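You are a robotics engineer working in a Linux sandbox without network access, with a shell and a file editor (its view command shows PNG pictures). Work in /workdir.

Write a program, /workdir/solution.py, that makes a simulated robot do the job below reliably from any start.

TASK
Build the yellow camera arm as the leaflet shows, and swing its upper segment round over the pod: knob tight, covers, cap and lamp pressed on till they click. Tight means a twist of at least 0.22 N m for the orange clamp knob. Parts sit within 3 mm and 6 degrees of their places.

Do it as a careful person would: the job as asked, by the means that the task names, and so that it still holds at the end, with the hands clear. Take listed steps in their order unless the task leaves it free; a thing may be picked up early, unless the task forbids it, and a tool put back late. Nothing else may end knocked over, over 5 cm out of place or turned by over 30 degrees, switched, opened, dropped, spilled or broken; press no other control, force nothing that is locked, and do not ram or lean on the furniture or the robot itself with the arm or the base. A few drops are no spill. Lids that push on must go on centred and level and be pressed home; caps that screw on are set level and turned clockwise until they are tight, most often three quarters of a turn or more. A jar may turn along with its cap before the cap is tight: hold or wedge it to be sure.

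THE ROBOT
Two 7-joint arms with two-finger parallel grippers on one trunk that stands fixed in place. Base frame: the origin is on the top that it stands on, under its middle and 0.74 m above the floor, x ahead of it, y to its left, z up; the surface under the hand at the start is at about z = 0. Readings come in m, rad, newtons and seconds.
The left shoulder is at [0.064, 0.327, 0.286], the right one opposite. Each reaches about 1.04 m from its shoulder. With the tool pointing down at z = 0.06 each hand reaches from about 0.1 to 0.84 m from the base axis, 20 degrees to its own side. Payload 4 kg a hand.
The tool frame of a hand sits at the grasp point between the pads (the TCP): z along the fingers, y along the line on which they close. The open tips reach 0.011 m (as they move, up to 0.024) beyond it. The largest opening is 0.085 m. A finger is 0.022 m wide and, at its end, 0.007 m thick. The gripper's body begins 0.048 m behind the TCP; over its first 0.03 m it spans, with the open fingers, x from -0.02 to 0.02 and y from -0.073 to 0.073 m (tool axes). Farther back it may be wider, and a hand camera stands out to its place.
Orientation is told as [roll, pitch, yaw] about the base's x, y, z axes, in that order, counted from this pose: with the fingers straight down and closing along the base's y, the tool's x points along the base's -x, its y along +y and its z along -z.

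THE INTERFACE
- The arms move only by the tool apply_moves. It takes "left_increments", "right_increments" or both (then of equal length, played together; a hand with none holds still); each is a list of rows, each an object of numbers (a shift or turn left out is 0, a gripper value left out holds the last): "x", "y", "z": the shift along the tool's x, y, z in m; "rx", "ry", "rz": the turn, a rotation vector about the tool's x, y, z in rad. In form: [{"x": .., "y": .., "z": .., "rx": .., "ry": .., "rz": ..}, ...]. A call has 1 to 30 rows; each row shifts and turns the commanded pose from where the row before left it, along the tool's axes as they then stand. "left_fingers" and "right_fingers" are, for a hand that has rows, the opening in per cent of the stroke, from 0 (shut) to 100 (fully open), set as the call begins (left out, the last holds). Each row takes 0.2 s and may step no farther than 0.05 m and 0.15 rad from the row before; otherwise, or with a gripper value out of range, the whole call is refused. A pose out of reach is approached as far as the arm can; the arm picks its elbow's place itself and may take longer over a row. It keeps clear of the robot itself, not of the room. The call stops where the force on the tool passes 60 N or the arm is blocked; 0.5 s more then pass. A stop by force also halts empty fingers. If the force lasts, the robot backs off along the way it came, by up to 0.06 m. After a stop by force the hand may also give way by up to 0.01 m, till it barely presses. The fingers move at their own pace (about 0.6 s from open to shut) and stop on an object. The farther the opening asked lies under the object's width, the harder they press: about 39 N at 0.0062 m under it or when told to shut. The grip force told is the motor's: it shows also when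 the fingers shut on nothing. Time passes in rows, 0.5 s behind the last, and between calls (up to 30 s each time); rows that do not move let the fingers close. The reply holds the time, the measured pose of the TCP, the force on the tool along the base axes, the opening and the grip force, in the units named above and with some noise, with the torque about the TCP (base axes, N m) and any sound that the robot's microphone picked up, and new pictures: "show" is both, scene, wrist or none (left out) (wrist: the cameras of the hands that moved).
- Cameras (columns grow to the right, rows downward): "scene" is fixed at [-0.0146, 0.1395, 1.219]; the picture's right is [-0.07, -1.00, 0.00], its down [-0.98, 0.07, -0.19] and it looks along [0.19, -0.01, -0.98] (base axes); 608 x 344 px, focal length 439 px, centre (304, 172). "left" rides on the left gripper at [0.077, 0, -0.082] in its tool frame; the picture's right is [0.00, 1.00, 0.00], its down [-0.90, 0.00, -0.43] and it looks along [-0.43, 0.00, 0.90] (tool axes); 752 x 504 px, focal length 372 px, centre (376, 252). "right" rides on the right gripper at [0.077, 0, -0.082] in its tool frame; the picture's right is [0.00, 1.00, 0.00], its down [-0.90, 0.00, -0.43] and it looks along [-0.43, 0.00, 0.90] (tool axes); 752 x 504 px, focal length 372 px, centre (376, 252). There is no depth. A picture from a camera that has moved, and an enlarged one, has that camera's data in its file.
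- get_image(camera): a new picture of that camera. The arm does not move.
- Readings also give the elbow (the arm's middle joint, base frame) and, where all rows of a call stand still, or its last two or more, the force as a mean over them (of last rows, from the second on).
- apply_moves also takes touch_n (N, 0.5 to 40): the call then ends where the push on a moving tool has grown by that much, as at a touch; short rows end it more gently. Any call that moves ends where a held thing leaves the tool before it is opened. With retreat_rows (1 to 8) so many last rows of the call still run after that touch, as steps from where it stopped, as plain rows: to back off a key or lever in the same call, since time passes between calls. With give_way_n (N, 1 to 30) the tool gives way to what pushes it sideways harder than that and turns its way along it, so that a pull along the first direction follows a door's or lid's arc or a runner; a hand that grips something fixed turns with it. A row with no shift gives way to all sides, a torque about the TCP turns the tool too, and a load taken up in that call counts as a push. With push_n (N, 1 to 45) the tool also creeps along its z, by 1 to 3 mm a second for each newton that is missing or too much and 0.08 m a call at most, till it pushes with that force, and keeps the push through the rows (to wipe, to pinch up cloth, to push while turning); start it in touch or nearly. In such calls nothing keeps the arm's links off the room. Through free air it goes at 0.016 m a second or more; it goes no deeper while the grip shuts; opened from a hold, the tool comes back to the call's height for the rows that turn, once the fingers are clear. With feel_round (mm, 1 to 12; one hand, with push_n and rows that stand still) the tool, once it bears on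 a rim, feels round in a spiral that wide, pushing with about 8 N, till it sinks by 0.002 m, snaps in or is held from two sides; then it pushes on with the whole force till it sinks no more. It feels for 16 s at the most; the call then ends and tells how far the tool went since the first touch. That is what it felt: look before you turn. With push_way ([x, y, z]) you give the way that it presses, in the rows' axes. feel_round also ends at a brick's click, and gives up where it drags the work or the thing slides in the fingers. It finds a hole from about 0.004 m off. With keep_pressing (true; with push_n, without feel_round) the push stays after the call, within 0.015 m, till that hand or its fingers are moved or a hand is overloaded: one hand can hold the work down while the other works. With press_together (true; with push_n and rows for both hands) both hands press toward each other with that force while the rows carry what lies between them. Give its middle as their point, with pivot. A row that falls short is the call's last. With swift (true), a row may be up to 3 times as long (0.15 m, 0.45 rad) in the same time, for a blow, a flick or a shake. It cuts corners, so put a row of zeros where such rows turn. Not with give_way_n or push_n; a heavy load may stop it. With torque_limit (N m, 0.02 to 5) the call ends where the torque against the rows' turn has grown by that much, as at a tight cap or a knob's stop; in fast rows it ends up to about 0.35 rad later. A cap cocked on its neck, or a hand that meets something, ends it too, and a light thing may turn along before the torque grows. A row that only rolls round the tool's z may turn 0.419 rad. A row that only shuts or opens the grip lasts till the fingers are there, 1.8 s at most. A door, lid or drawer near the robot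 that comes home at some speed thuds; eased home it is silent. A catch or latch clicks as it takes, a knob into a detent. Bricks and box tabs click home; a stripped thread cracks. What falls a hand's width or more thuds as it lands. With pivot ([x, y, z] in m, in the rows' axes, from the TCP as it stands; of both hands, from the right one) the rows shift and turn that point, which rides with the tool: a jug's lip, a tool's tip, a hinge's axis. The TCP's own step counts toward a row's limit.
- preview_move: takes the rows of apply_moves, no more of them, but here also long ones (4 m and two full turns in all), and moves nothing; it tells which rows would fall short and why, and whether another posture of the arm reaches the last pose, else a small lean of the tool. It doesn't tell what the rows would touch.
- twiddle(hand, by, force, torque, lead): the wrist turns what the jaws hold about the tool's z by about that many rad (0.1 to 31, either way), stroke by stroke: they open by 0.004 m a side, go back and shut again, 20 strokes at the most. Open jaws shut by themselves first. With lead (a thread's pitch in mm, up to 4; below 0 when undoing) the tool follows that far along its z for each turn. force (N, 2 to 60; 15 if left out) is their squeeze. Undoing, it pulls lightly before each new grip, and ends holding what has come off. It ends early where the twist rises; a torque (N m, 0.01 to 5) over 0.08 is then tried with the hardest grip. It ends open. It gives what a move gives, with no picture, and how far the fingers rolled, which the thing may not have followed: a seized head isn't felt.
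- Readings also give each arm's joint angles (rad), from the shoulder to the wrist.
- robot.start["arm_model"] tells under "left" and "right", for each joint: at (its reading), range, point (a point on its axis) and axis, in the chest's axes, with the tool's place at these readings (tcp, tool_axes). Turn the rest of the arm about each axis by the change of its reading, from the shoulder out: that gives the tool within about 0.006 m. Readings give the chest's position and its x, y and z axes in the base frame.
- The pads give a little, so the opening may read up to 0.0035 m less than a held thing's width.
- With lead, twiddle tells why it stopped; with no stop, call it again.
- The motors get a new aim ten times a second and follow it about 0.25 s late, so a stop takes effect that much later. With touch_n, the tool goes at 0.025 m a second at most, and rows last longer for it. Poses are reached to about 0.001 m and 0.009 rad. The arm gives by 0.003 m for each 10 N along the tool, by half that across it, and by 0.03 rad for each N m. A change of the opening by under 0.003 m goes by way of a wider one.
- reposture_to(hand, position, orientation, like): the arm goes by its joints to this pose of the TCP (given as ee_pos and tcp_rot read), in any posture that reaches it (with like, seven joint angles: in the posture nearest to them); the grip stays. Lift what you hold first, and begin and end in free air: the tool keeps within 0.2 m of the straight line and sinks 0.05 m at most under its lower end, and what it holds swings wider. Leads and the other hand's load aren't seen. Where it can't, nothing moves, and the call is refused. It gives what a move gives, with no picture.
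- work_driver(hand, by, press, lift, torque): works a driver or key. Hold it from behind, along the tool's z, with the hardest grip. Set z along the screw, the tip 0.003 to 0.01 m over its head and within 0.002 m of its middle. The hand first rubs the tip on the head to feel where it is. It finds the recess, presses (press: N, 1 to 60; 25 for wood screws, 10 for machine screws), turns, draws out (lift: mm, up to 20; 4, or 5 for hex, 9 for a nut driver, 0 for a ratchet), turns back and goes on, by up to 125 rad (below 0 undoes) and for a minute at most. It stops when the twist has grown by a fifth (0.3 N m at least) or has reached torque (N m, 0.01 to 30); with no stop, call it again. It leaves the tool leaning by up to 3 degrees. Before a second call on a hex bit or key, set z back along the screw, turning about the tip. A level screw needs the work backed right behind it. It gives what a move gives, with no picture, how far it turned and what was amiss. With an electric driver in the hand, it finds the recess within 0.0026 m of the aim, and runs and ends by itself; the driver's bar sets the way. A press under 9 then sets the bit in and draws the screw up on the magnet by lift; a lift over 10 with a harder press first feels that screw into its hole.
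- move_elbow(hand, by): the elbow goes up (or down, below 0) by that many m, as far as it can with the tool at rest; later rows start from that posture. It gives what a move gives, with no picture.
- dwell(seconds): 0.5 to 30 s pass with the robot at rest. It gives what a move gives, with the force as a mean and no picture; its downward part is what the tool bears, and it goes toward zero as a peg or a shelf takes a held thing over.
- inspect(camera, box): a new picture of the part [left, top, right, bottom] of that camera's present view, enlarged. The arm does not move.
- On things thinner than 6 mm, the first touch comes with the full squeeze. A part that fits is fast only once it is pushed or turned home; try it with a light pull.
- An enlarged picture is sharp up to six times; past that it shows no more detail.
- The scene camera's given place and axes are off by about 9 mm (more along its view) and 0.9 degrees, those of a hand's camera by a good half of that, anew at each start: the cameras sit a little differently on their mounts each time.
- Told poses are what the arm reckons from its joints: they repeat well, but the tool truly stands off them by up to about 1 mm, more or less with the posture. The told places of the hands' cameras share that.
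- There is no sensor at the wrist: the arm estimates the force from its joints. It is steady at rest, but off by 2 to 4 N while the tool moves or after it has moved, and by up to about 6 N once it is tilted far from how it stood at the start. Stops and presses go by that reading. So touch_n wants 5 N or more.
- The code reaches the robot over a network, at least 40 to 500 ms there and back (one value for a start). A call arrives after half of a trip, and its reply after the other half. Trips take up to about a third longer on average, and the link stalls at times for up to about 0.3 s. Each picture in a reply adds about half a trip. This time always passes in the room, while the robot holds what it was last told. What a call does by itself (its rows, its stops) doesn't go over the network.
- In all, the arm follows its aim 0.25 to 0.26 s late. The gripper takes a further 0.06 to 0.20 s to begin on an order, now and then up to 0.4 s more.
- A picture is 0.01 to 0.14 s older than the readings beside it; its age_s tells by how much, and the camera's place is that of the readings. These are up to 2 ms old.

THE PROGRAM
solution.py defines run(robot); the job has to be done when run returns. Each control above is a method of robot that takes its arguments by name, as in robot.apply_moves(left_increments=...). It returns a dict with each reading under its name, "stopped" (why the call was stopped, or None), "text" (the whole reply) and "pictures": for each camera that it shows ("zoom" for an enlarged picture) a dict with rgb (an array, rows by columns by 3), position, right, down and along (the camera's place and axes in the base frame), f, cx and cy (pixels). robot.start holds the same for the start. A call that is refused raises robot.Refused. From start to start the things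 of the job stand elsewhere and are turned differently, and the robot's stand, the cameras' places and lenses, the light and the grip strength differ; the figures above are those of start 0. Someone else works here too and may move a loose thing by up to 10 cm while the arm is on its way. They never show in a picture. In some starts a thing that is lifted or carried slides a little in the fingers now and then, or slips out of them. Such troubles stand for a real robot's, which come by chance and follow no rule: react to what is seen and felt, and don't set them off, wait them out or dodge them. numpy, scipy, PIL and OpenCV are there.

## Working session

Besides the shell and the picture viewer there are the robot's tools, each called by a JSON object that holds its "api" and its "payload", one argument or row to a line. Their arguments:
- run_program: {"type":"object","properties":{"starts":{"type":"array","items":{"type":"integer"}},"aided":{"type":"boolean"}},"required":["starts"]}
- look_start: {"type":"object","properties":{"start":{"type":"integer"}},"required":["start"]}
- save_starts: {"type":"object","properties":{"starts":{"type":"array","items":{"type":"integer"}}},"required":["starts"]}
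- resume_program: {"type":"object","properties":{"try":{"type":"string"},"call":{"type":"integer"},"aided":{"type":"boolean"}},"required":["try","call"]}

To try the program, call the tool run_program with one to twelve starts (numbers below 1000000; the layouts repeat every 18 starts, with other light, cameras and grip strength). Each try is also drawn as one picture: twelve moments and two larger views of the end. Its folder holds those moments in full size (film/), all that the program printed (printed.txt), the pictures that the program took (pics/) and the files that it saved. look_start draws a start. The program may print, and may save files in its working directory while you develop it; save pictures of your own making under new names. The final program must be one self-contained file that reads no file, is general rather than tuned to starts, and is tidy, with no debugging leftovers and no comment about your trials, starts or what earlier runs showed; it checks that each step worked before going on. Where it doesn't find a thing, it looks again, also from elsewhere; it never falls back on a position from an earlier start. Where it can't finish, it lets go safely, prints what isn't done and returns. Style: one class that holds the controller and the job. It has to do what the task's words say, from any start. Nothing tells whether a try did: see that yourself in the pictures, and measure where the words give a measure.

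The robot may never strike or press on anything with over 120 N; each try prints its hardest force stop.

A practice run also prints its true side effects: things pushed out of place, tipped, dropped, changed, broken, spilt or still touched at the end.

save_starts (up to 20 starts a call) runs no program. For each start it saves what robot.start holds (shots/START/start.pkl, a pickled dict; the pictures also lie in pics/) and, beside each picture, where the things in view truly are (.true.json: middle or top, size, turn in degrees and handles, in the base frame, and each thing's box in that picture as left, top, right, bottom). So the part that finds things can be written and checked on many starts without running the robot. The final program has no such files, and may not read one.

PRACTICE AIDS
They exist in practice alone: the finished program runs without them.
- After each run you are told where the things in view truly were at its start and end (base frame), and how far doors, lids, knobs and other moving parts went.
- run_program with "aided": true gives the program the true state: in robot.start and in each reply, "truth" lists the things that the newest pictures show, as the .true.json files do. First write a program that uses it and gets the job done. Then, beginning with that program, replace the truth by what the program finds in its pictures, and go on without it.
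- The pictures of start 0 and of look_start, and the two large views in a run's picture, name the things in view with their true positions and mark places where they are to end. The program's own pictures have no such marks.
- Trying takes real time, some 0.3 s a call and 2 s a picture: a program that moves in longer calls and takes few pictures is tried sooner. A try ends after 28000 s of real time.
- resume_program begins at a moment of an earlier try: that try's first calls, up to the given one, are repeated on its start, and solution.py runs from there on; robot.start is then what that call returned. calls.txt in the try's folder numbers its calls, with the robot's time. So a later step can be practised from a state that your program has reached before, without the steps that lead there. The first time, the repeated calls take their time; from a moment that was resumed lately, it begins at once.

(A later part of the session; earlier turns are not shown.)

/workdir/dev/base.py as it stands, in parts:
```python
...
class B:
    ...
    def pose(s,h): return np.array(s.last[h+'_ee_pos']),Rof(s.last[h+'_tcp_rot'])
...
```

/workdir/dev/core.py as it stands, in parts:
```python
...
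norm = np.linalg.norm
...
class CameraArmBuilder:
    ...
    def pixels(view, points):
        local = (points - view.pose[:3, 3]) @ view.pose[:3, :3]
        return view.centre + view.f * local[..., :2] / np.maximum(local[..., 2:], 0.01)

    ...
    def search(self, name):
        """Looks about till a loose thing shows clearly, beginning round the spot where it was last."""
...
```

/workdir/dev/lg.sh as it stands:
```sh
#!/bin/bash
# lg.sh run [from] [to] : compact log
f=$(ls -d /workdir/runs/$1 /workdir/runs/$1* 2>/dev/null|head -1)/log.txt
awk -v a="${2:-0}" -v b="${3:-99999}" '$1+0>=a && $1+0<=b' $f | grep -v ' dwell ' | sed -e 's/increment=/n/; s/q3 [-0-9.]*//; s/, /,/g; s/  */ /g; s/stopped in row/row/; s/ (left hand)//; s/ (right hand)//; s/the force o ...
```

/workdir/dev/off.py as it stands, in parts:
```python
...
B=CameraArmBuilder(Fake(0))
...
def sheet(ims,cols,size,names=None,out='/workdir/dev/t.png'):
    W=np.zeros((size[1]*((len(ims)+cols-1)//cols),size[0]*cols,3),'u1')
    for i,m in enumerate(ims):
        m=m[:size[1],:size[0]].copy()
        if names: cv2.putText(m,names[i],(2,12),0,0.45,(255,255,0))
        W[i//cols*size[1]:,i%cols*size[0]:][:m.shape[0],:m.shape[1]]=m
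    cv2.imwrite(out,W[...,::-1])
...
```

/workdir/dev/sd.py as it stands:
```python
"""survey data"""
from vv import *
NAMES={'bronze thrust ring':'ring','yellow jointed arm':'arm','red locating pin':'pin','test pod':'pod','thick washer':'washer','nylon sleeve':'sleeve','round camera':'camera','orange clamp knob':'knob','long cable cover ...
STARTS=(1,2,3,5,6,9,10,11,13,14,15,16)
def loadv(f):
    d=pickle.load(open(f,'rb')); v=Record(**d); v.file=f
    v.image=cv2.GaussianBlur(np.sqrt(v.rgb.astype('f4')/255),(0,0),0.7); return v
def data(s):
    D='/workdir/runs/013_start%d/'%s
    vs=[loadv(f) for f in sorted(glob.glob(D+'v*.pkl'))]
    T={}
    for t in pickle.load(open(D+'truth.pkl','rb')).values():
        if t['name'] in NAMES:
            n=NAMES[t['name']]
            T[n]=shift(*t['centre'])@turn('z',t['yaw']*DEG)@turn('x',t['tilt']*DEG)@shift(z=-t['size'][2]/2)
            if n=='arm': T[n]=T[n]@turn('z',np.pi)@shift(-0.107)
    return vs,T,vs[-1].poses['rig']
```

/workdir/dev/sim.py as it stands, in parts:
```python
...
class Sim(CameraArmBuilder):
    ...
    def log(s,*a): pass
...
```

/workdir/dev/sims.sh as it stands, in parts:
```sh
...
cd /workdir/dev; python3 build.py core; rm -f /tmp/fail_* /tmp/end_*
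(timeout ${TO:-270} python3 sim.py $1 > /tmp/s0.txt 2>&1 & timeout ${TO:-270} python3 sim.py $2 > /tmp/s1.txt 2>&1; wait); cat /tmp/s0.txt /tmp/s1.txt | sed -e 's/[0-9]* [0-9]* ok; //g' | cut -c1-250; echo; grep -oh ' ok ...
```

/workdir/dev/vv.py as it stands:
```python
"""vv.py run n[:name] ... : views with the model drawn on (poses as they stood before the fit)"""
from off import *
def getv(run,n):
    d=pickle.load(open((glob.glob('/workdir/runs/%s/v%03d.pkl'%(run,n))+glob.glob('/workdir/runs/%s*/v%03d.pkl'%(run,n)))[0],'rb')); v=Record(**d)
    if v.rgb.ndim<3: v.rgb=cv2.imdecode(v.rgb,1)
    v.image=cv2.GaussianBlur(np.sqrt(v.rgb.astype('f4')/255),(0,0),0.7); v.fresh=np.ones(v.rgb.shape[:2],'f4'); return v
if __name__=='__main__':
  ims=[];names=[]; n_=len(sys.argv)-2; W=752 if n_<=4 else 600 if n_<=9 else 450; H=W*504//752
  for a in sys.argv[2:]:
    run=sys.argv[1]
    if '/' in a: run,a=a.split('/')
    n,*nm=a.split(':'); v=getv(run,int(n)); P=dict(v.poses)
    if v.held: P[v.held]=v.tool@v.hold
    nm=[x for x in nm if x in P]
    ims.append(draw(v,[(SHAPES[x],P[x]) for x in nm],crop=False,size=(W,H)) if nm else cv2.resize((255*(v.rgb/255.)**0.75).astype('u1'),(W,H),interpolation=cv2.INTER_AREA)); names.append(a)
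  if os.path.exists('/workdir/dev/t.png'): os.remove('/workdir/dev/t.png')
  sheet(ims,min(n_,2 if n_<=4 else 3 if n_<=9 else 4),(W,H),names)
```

```bash
cd /workdir/dev; W=130 ./lg.sh 038_start207 | grep -E 'PRINT|PLAN|SEEN|SEAT|=====|fit|fingers=0|STOP' | sed 's/SEEN.*\(wash[0-9@]*\).*/SEEN \1/' | cut -c1-130; cat /tmp/s0.txt /tmp/s1.txt | sed -e 's/[0-9]* [0-9]* ok; //g' | cut -c1-200
```

```text
 306.5 ===== washer #0
 309.5 fit washer [0.0,0.0,0.0,0.0,0.0,0.0] sup 0.00 n 0 err [182.1,119.7,126.6] tilt 90
 309.5 fit washer [0.0,0.0,0.0,0.0,0.0,0.0] sup 0.00 n 0 err [182.1,119.7,126.6] tilt 90
 309.5 fit washer [0.0,0.0,0.0,0.0,0.0,0.0] sup 0.00 n 0 err [182.0,119.7,126.6] tilt 90
 309.5 fit washer [0.0,0.0,0.0,0.0,0.0,0.0] sup 0.00 n 0 err [182.0,119.7,126.6] tilt 90
 309.5 fit washer [0.0,0.0,0.0,0.0,0.0,0.0] sup 0.00 n 0 err [182.0,119.7,126.6] tilt 90
 309.5 fit washer [0.0,0.0,0.0,0.0,0.0,0.0] sup 0.00 n 0 err [182.0,119.7,126.6] tilt 90
 309.5 fit washer [0.0,0.0,0.0,0.0,0.0,0.0] sup 0.00 n 0 err [182.0,119.6,126.6] tilt 90
 309.5 fit washer [0.0,0.0,0.0,0.0,0.0,0.0] sup 0.00 n 0 err [182.0,119.6,126.6] tilt 90
 309.5 fit washer [0.0,0.0,0.0,0.0,0.0,0.0] sup 0.00 n 0 err [182.1,119.6,126.6] tilt 90
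 309.5 fit washer [0.0,0.0,0.0,0.0,0.0,0.0] sup 0.00 n 0 err [182.1,119.6,126.6] tilt 90
 309.5 fit washer [0.0,0.0,0.0,0.0,0.0,0.0] sup 0.00 n 0 err [182.1,119.6,126.6] tilt 90
 309.5 fit washer [0.0,0.0,0.0,0.0,0.0,0.0] sup 0.00 n 0 err [182.1,119.6,126.6] tilt 90
 309.5 fit washer [0.0,0.0,0.0,0.0,0.0,0.0] sup 0.00 n 0 err [182.1,119.7,136.6] tilt 90
 309.5 fit washer [0.0,0.0,0.0,0.0,0.0,0.0] sup 0.00 n 0 err [182.1,119.7,136.6] tilt 90
 309.5 fit washer [0.0,0.0,0.0,0.0,0.0,0.0] sup 0.00 n 0 err [182.0,119.7,136.6] tilt 90
 309.5 fit washer [0.0,0.0,0.0,0.0,0.0,0.0] sup 0.00 n 0 err [182.0,119.7,136.6] tilt 90
 309.5 fit washer [0.0,0.0,0.0,0.0,0.0,0.0] sup 0.00 n 0 err [182.0,119.7,136.6] tilt 90
 309.5 fit washer [0.0,0.0,0.0,0.0,0.0,0.0] sup 0.00 n 0 err [182.0,119.7,136.6] tilt 90
 309.5 fit washer [0.0,0.0,0.0,0.0,0.0,0.0] sup 0.00 n 0 err [182.0,119.6,136.6] tilt 90
 309.5 fit washer [0.0,0.0,0.0,0.0,0.0,0.0] sup 0.00 n 0 err [182.0,119.6,136.6] tilt 90
 309.5 fit washer [0.0,0.0,0.0,0.0,0.0,0.0] sup 0.00 n 0 err [182.1,119.6,136.6] tilt 90
 309.5 fit washer [0.0,0.0,0.0,0.0,0.0,0.0] sup 0.00 n 0 err [182.1,119.6,136.6] tilt 90
 309.5 fit washer [0.0,0.0,0.0,0.0,0.0,0.0] sup 0.00 n 0 err [182.1,119.6,136.6] tilt 90
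 309.5 fit washer [0.0,0.0,0.0,0.0,0.0,0.0] sup 0.00 n 0 err [182.1,119.6,136.6] tilt 90
 309.5 fit washer [0.0,0.0,0.0,0.0,0.0,0.0] sup 0.00 n 0 err [182.1,119.7,146.6] tilt 90
 309.5 fit washer [0.0,0.0,0.0,0.0,0.0,0.0] sup 0.00 n 0 err [182.1,119.7,146.6] tilt 90
 309.5 fit washer [0.0,0.0,0.0,0.0,0.0,0.0] sup 0.00 n 0 err [182.0,119.7,146.6] tilt 90
 309.5 fit washer [0.0,0.0,0.0,0.0,0.0,0.0] sup 0.00 n 0 err [182.0,119.7,146.6] tilt 90
 309.5 fit washer [0.0,0.0,0.0,0.0,0.0,0.0] sup 0.00 n 0 err [182.0,119.7,146.6] tilt 90
 309.5 fit washer [0.0,0.0,0.0,0.0,0.0,0.0] sup 0.00 n 0 err [182.0,119.7,146.6] tilt 90
 309.5 fit washer [0.0,0.0,0.0,0.0,0.0,0.0] sup 0.00 n 0 err [182.0,119.6,146.6] tilt 90
 309.5 fit washer [0.0,0.0,0.0,0.0,0.0,0.0] sup 0.00 n 0 err [182.0,119.6,146.6] tilt 90
 309.5 fit washer [0.0,0.0,0.0,0.0,0.0,0.0] sup 0.00 n 0 err [182.1,119.6,146.6] tilt 90
 309.5 fit washer [0.0,0.0,0.0,0.0,0.0,0.0] sup 0.00 n 0 err [182.1,119.6,146.6] tilt 90
 309.5 fit washer [0.0,0.0,0.0,0.0,0.0,0.0] sup 0.00 n 0 err [182.1,119.6,146.6] tilt 90
 309.5 fit washer [0.0,0.0,0.0,0.0,0.0,0.0] sup 0.00 n 0 err [182.1,119.6,146.6] tilt 90
 309.5 SEEN long94 hold93 shor90 came87 lamp83 knob79 cap73 slee72
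 317.6 SEEN wash61@90
 325.2 fit washer [0.3,0.0,-0.1,0.0,-1.4,-0.1] sup 0.64 n 114 err [-0.7,0.9,1.2] tilt 90
 325.2 PLAN washer True [0.0,0.0] lean 89 None
 325.2 PLAN washer False [0.0,0.0] lean 89 ('right',13.8,30.0)
 335.1 fit washer [-2.0,0.4,-1.1,0.0,0.4,-0.1] sup 0.64 n 238 err [1.4,1.2,0.1] tilt 90
 339.1 #18 apply r n1 fingers=0.0 p [164.0,-101.8,30.2] w36.7 g27 F [2.2,0.6,3.5] 
 341.5 fit washer [-0.8,0.0,2.0,-0.0,1.4,-0.0] sup 0.78 n 187 err [1.1,1.0,0.9] tilt 90
 376.2 PRINT Trouble: the washer slipped out of the fingers.
 376.2 ===== washer #24
 381.8 SEEN wash86
 388.3 PLAN washer True [0.0,0.0] lean 0 ('left',0.7,0.0)
 405.7 fit washer [0.6,-0.4,0.0,0.0,0.0,0.0] sup 0.73 n 264 err [1.2,0.3,-0.2] tilt 180
 409.6 #40 apply l n1 fingers=0.0 p [281.6,-177.0,23.8] w39.6 g28 F [0.0,-0.6,0.0] 
 414.5 fit washer [-0.2,0.0,-0.4,-0.1,-0.4,-0.0] sup 0.86 n 245 err [-0.2,-0.1,0.6] tilt 180
 414.5 fit rig [0.9,0.4,0.4,0.0,0.0,0.0] sup 0.73 n 204 
 419.1 SEAT washer -0.2 [-0.3,-0.1,-0.2] tilt 0
 424.8 fit washer [-0.1,0.5,0.7,0.0,0.0,0.0] sup 0.78 n 237 err [0.7,0.6,1.7] tilt 179
 424.8 ===== swing #50
 428.9 fit upper [-0.5,0.2,0.0,0.0,0.0,0.2] sup 0.78 n 439 
 428.9 PRINT left []
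5 3 ok 1214s {'knob: no free way for the right arm.': 1} []
1 9 ok 656s {'long: no free way for the left arm.': 2} []
9 11 FAILEDpin 220s {'pin: the pin is out of reach.': 14} []
```

```bash
cd /workdir/dev; cat /tmp/sims.out | tail -3; sed -n 30,80p sim.py | cut -c1-220; python3 - <<'E'
from vv import *
import re
ims=[];names=[]
for part in ('washer','ring'):
  for want in (0,180):
    got=0
    for f in sorted(glob.glob('/workdir/runs/0[23]*/log.txt'))[::-1]:
        view=None
        for l in open(f):
            if ' VIEW ' in l: view=int(l.split()[2]); zoom=float(l.split()[-1])
            m=re.search(r'fit %s .* sup ([\d.]+) .* tilt (\d+)'%part,l)
            if m and abs(int(m[2])-want)<3 and float(m[1])>0.6 and got<2 and view and zoom>1.5:
                v=getv(f.split('/')[3],view); c=np.array(v.truth[part]['centre']); px=B.pixels(v,c[None])[0].astype(int); r=int(0.03*v.f/norm(c-v.pose[:3,3]))
                im=v.rgb[max(px[1]-r,0):px[1]+r,max(px[0]-r,0):px[0]+r]
                ims.append(cv2.resize((255*(im/255.)**0.8).astype('u1'),(360,360),interpolation=cv2.INTER_CUBIC)); names.append('%s %d'%(part,want)); got+=1; view=None
sheet(ims,4,(360,360),names)
E
```

```text
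    def reposture_to(s,hand,position,orientation,like):
        s.setq(s.b.arms[hand=='right'],np.array(like)); s.t+=5; return s.reply()
    def dwell(s,**k): return s.reply()
    def twiddle(s,hand,by,**k):
        arm=s.b.arms[hand=='right']; s.apply_moves(**{hand+'_increments':[dict(x=0,y=0,z=0,rx=0,ry=0,rz=by/20)]*20}); s.turned+=by
        return s.reply(**{'fingers rolled':by,'stopped':'rose torque' if s.turned>38 else None})
class Sim(CameraArmBuilder):
    grabbing=False
    def log(s,*a): pass
    def look(s,arm,points=None): return Record(pose=arm.pose@arm.lens)
    def refit(s,view,name,pose,spread,frame=None,within=1):
        return Record(move=np.eye(4),step=np.zeros(6),support=1,pose=pose,count=100)
    def notice(s,view):
        for n in s.loose:
            if n in s.true and n not in s.poses:
                s.poses[n]=s.true[n]; s.sightings.append(Record(name=n,pose=s.true[n],middle=s.bounds(n,s.true[n]).mean(0),score=0.9,askew=False))
    def scatter(s,name,around,radius):
        for _ in range(200):
            rest=s.template(name,s.rng.choice(LEANS.get(name,(0,))+TUMBLES.get(name,())*TUM)).rest
            if name=='arm' and TUM:
                rest=turn('x',s.rng.choice([90,-90,180])*DEG); rest=shift(*-s.bounds(name,rest).mean(0)[:2],-s.lowest(name,rest))@rest
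            p=shift(*(around[:2]+s.rng.uniform(-radius,radius,2)))@turn('z',s.rng.uniform(0,6.3))@rest
            balls=s.load_balls(name,p); up=s.over('rig',balls[:,:3])
            if up.all(): p=shift(z=0.008)@p; balls=s.load_balls(name,p)
            P=dict(s.poses); P.pop(name,None); s.poses,P=P,s.poses
            ok=(s.thing_distance(s.arms[0],balls[:,:3]+(0,0,0.03*up.all()),(),False)-balls[:,3]).min()>0.012 and (s.room_distance(balls[:,:3]*(1,1,0)+(0,0,0.05))).min()>0.04 and carry(inv(s.poses['rig']),balls[:,:3])[:,0
            s.poses=P
            if ok: return p
        return s.true[name]
    def examine(s,name):
        if name in s.poses and name not in s.last_seen and s.rng.random()<s.pm:
            s.true[name]=s.scatter(name,s.poses['rig'][:3,3] if name=='arm' and TUM else s.poses[name][:3,3],0.25 if name=='arm' and TUM else 0.07); s.lose(name)
        return super().examine(name)
    def likeliest_rest(s,view,name,pose): return pose
    def fetch(s,name,spread):
        s.grabbing=True
        try: return super().fetch(name,spread)
        finally: s.grabbing=False
    def let_go(s,arm,*then):
        P=arm.pose@arm.hold
        if arm.held in TIPPING and 0.1<P[2,2]<0.6: P=shift(*P[:2,3])@turn('z',heading(P[:,1])-np.pi/2)
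        if arm.held=='arm':
            a=np.arctan2(P[2,1],P[2,2]); P=P@turn('x',np.round(a/(np.pi/2))*np.pi/2-a)
        if P[2,3]<0.07 and not s.over('rig',P[:3,3])[0]: P=shift(z=-s.lowest(arm.held,P))@P
        s.true[arm.held]=P; super().let_go(arm,*then)
    def travel(s,arm,goal):
        st=pickle.dumps({k:v for k,v in vars(s).items() if k not in('robot','troubles')})
        try: return super().travel(arm,goal)
        except RuntimeError:
            s.nf+=1; pickle.dump((st,arm.side,goal,()),open('/tmp/fail_%s_%d.pkl'%(s.tag,s.nf),'wb')); raise
STOP=os.environ.get('STOP')
```

View /workdir/dev/t.png

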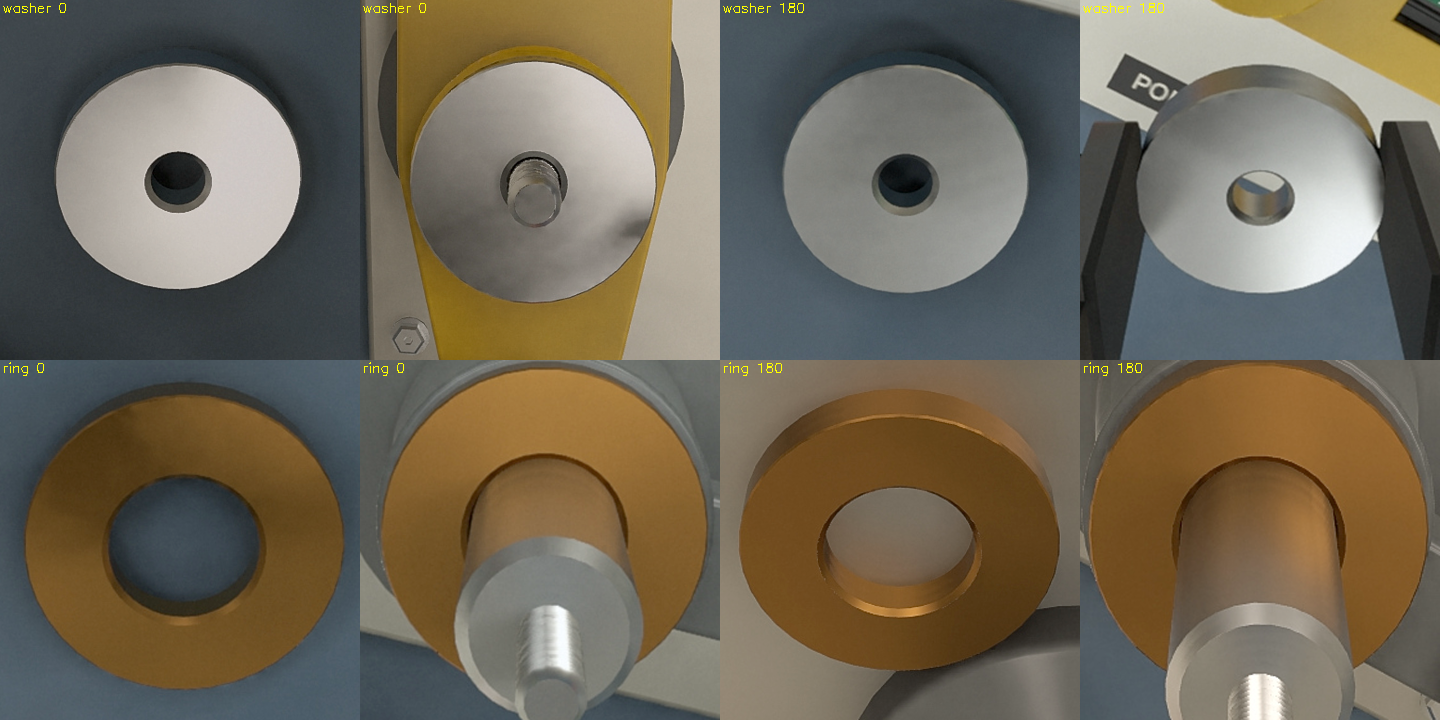

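```bash
cd /workdir/dev; cat /tmp/sims.out; tail -n 30 /tmp/s0.txt | cut -c1-200; tail -n 30 /tmp/s1.txt | cut -c1-200; ps aux | grep sim.py | head; wc -l src/*
```

```text
1 0 ok; 2 0 ok; 3 0 ok; 5 0 ok; 6 0 ok; 9 0 ok; 10 0 ok; 11 0 ok; 13 0 ok; 14 0 ok; 15 0 ok; 16 0 ok; 1 1 ok; 2 1 ok; 3 1 ok; 5 1 ok; 6 1 ok; 9 1 ok; 10 1 ok; 11 1 ok; 13 1 ok; 14 1 ok; 15 1 ok; 16 1 
6 3 ok; 9 3 ok; 10 3 ok; 11 3 ok; 13 3 ok; 14 3 ok; 15 3 ok; 16 3 ok; 1 4 ok; 2 4 ok; 3 4 ok; 5 4 ok; 6 4 ok; 9 4 ok; 10 4 ok; 11 4 ok; 13 4 ok; 14 4 ok; 15 4 ok; 16 4 ok; 1 5 ok; 2 5 ok; 3 5 ok; 5 5 
1 9 ok 656s {'long: no free way for the left arm.': 2} []
2 9 ok; 3 9 ok; 5 9 ok; 6 9 ok; 9 9 ok; 10 9 ok; 11 9 ok; 13 9 ok; 14 9 ok; 15 9 ok; 16 9 ok; 1 10 ok; 2 10 ok; 3 10 ok; 5 10 ok; 6 10 ok; 9 10 ok; 10 10 ok; 11 10 ok; 13 10 ok; 14 10 ok; 15 10 ok; 16
10 11 ok; 11 11 ok; 13 11 ok; 14 11 ok; 15 11 ok; 16 11 ok; 1 12 ok; 2 12 ok; 3 12 ok; 5 12 ok; 6 12 ok; 9 12 ok; 10 12 ok; 11 12 ok; 13 12 ok; 14 12 ok; 15 12 ok; 16 12 ok; 1 13 ok; 2 13 ok; 3 13 ok;
agent    10895  0.0  0.0   7696  3292 ?        S    02:18   0:00 timeout 1500 python3 sim.py 0 1 2 3 4 5 6 7 8
agent    10896  0.0  0.0   7696  3248 ?        S    02:18   0:00 timeout 1500 python3 sim.py 9 10 11 12 13 14 15 16 17
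agent    11095  0.0  0.0   4320  2644 ?        S    02:33   0:00 grep sim.py
  108 src/10_head.py
  105 src/20_shapes.py
  327 src/30_motion.py
  234 src/40_edges.py
  357 src/50_finding.py
  395 src/60_handling.py
  135 src/70_job.py
 1661 total
```

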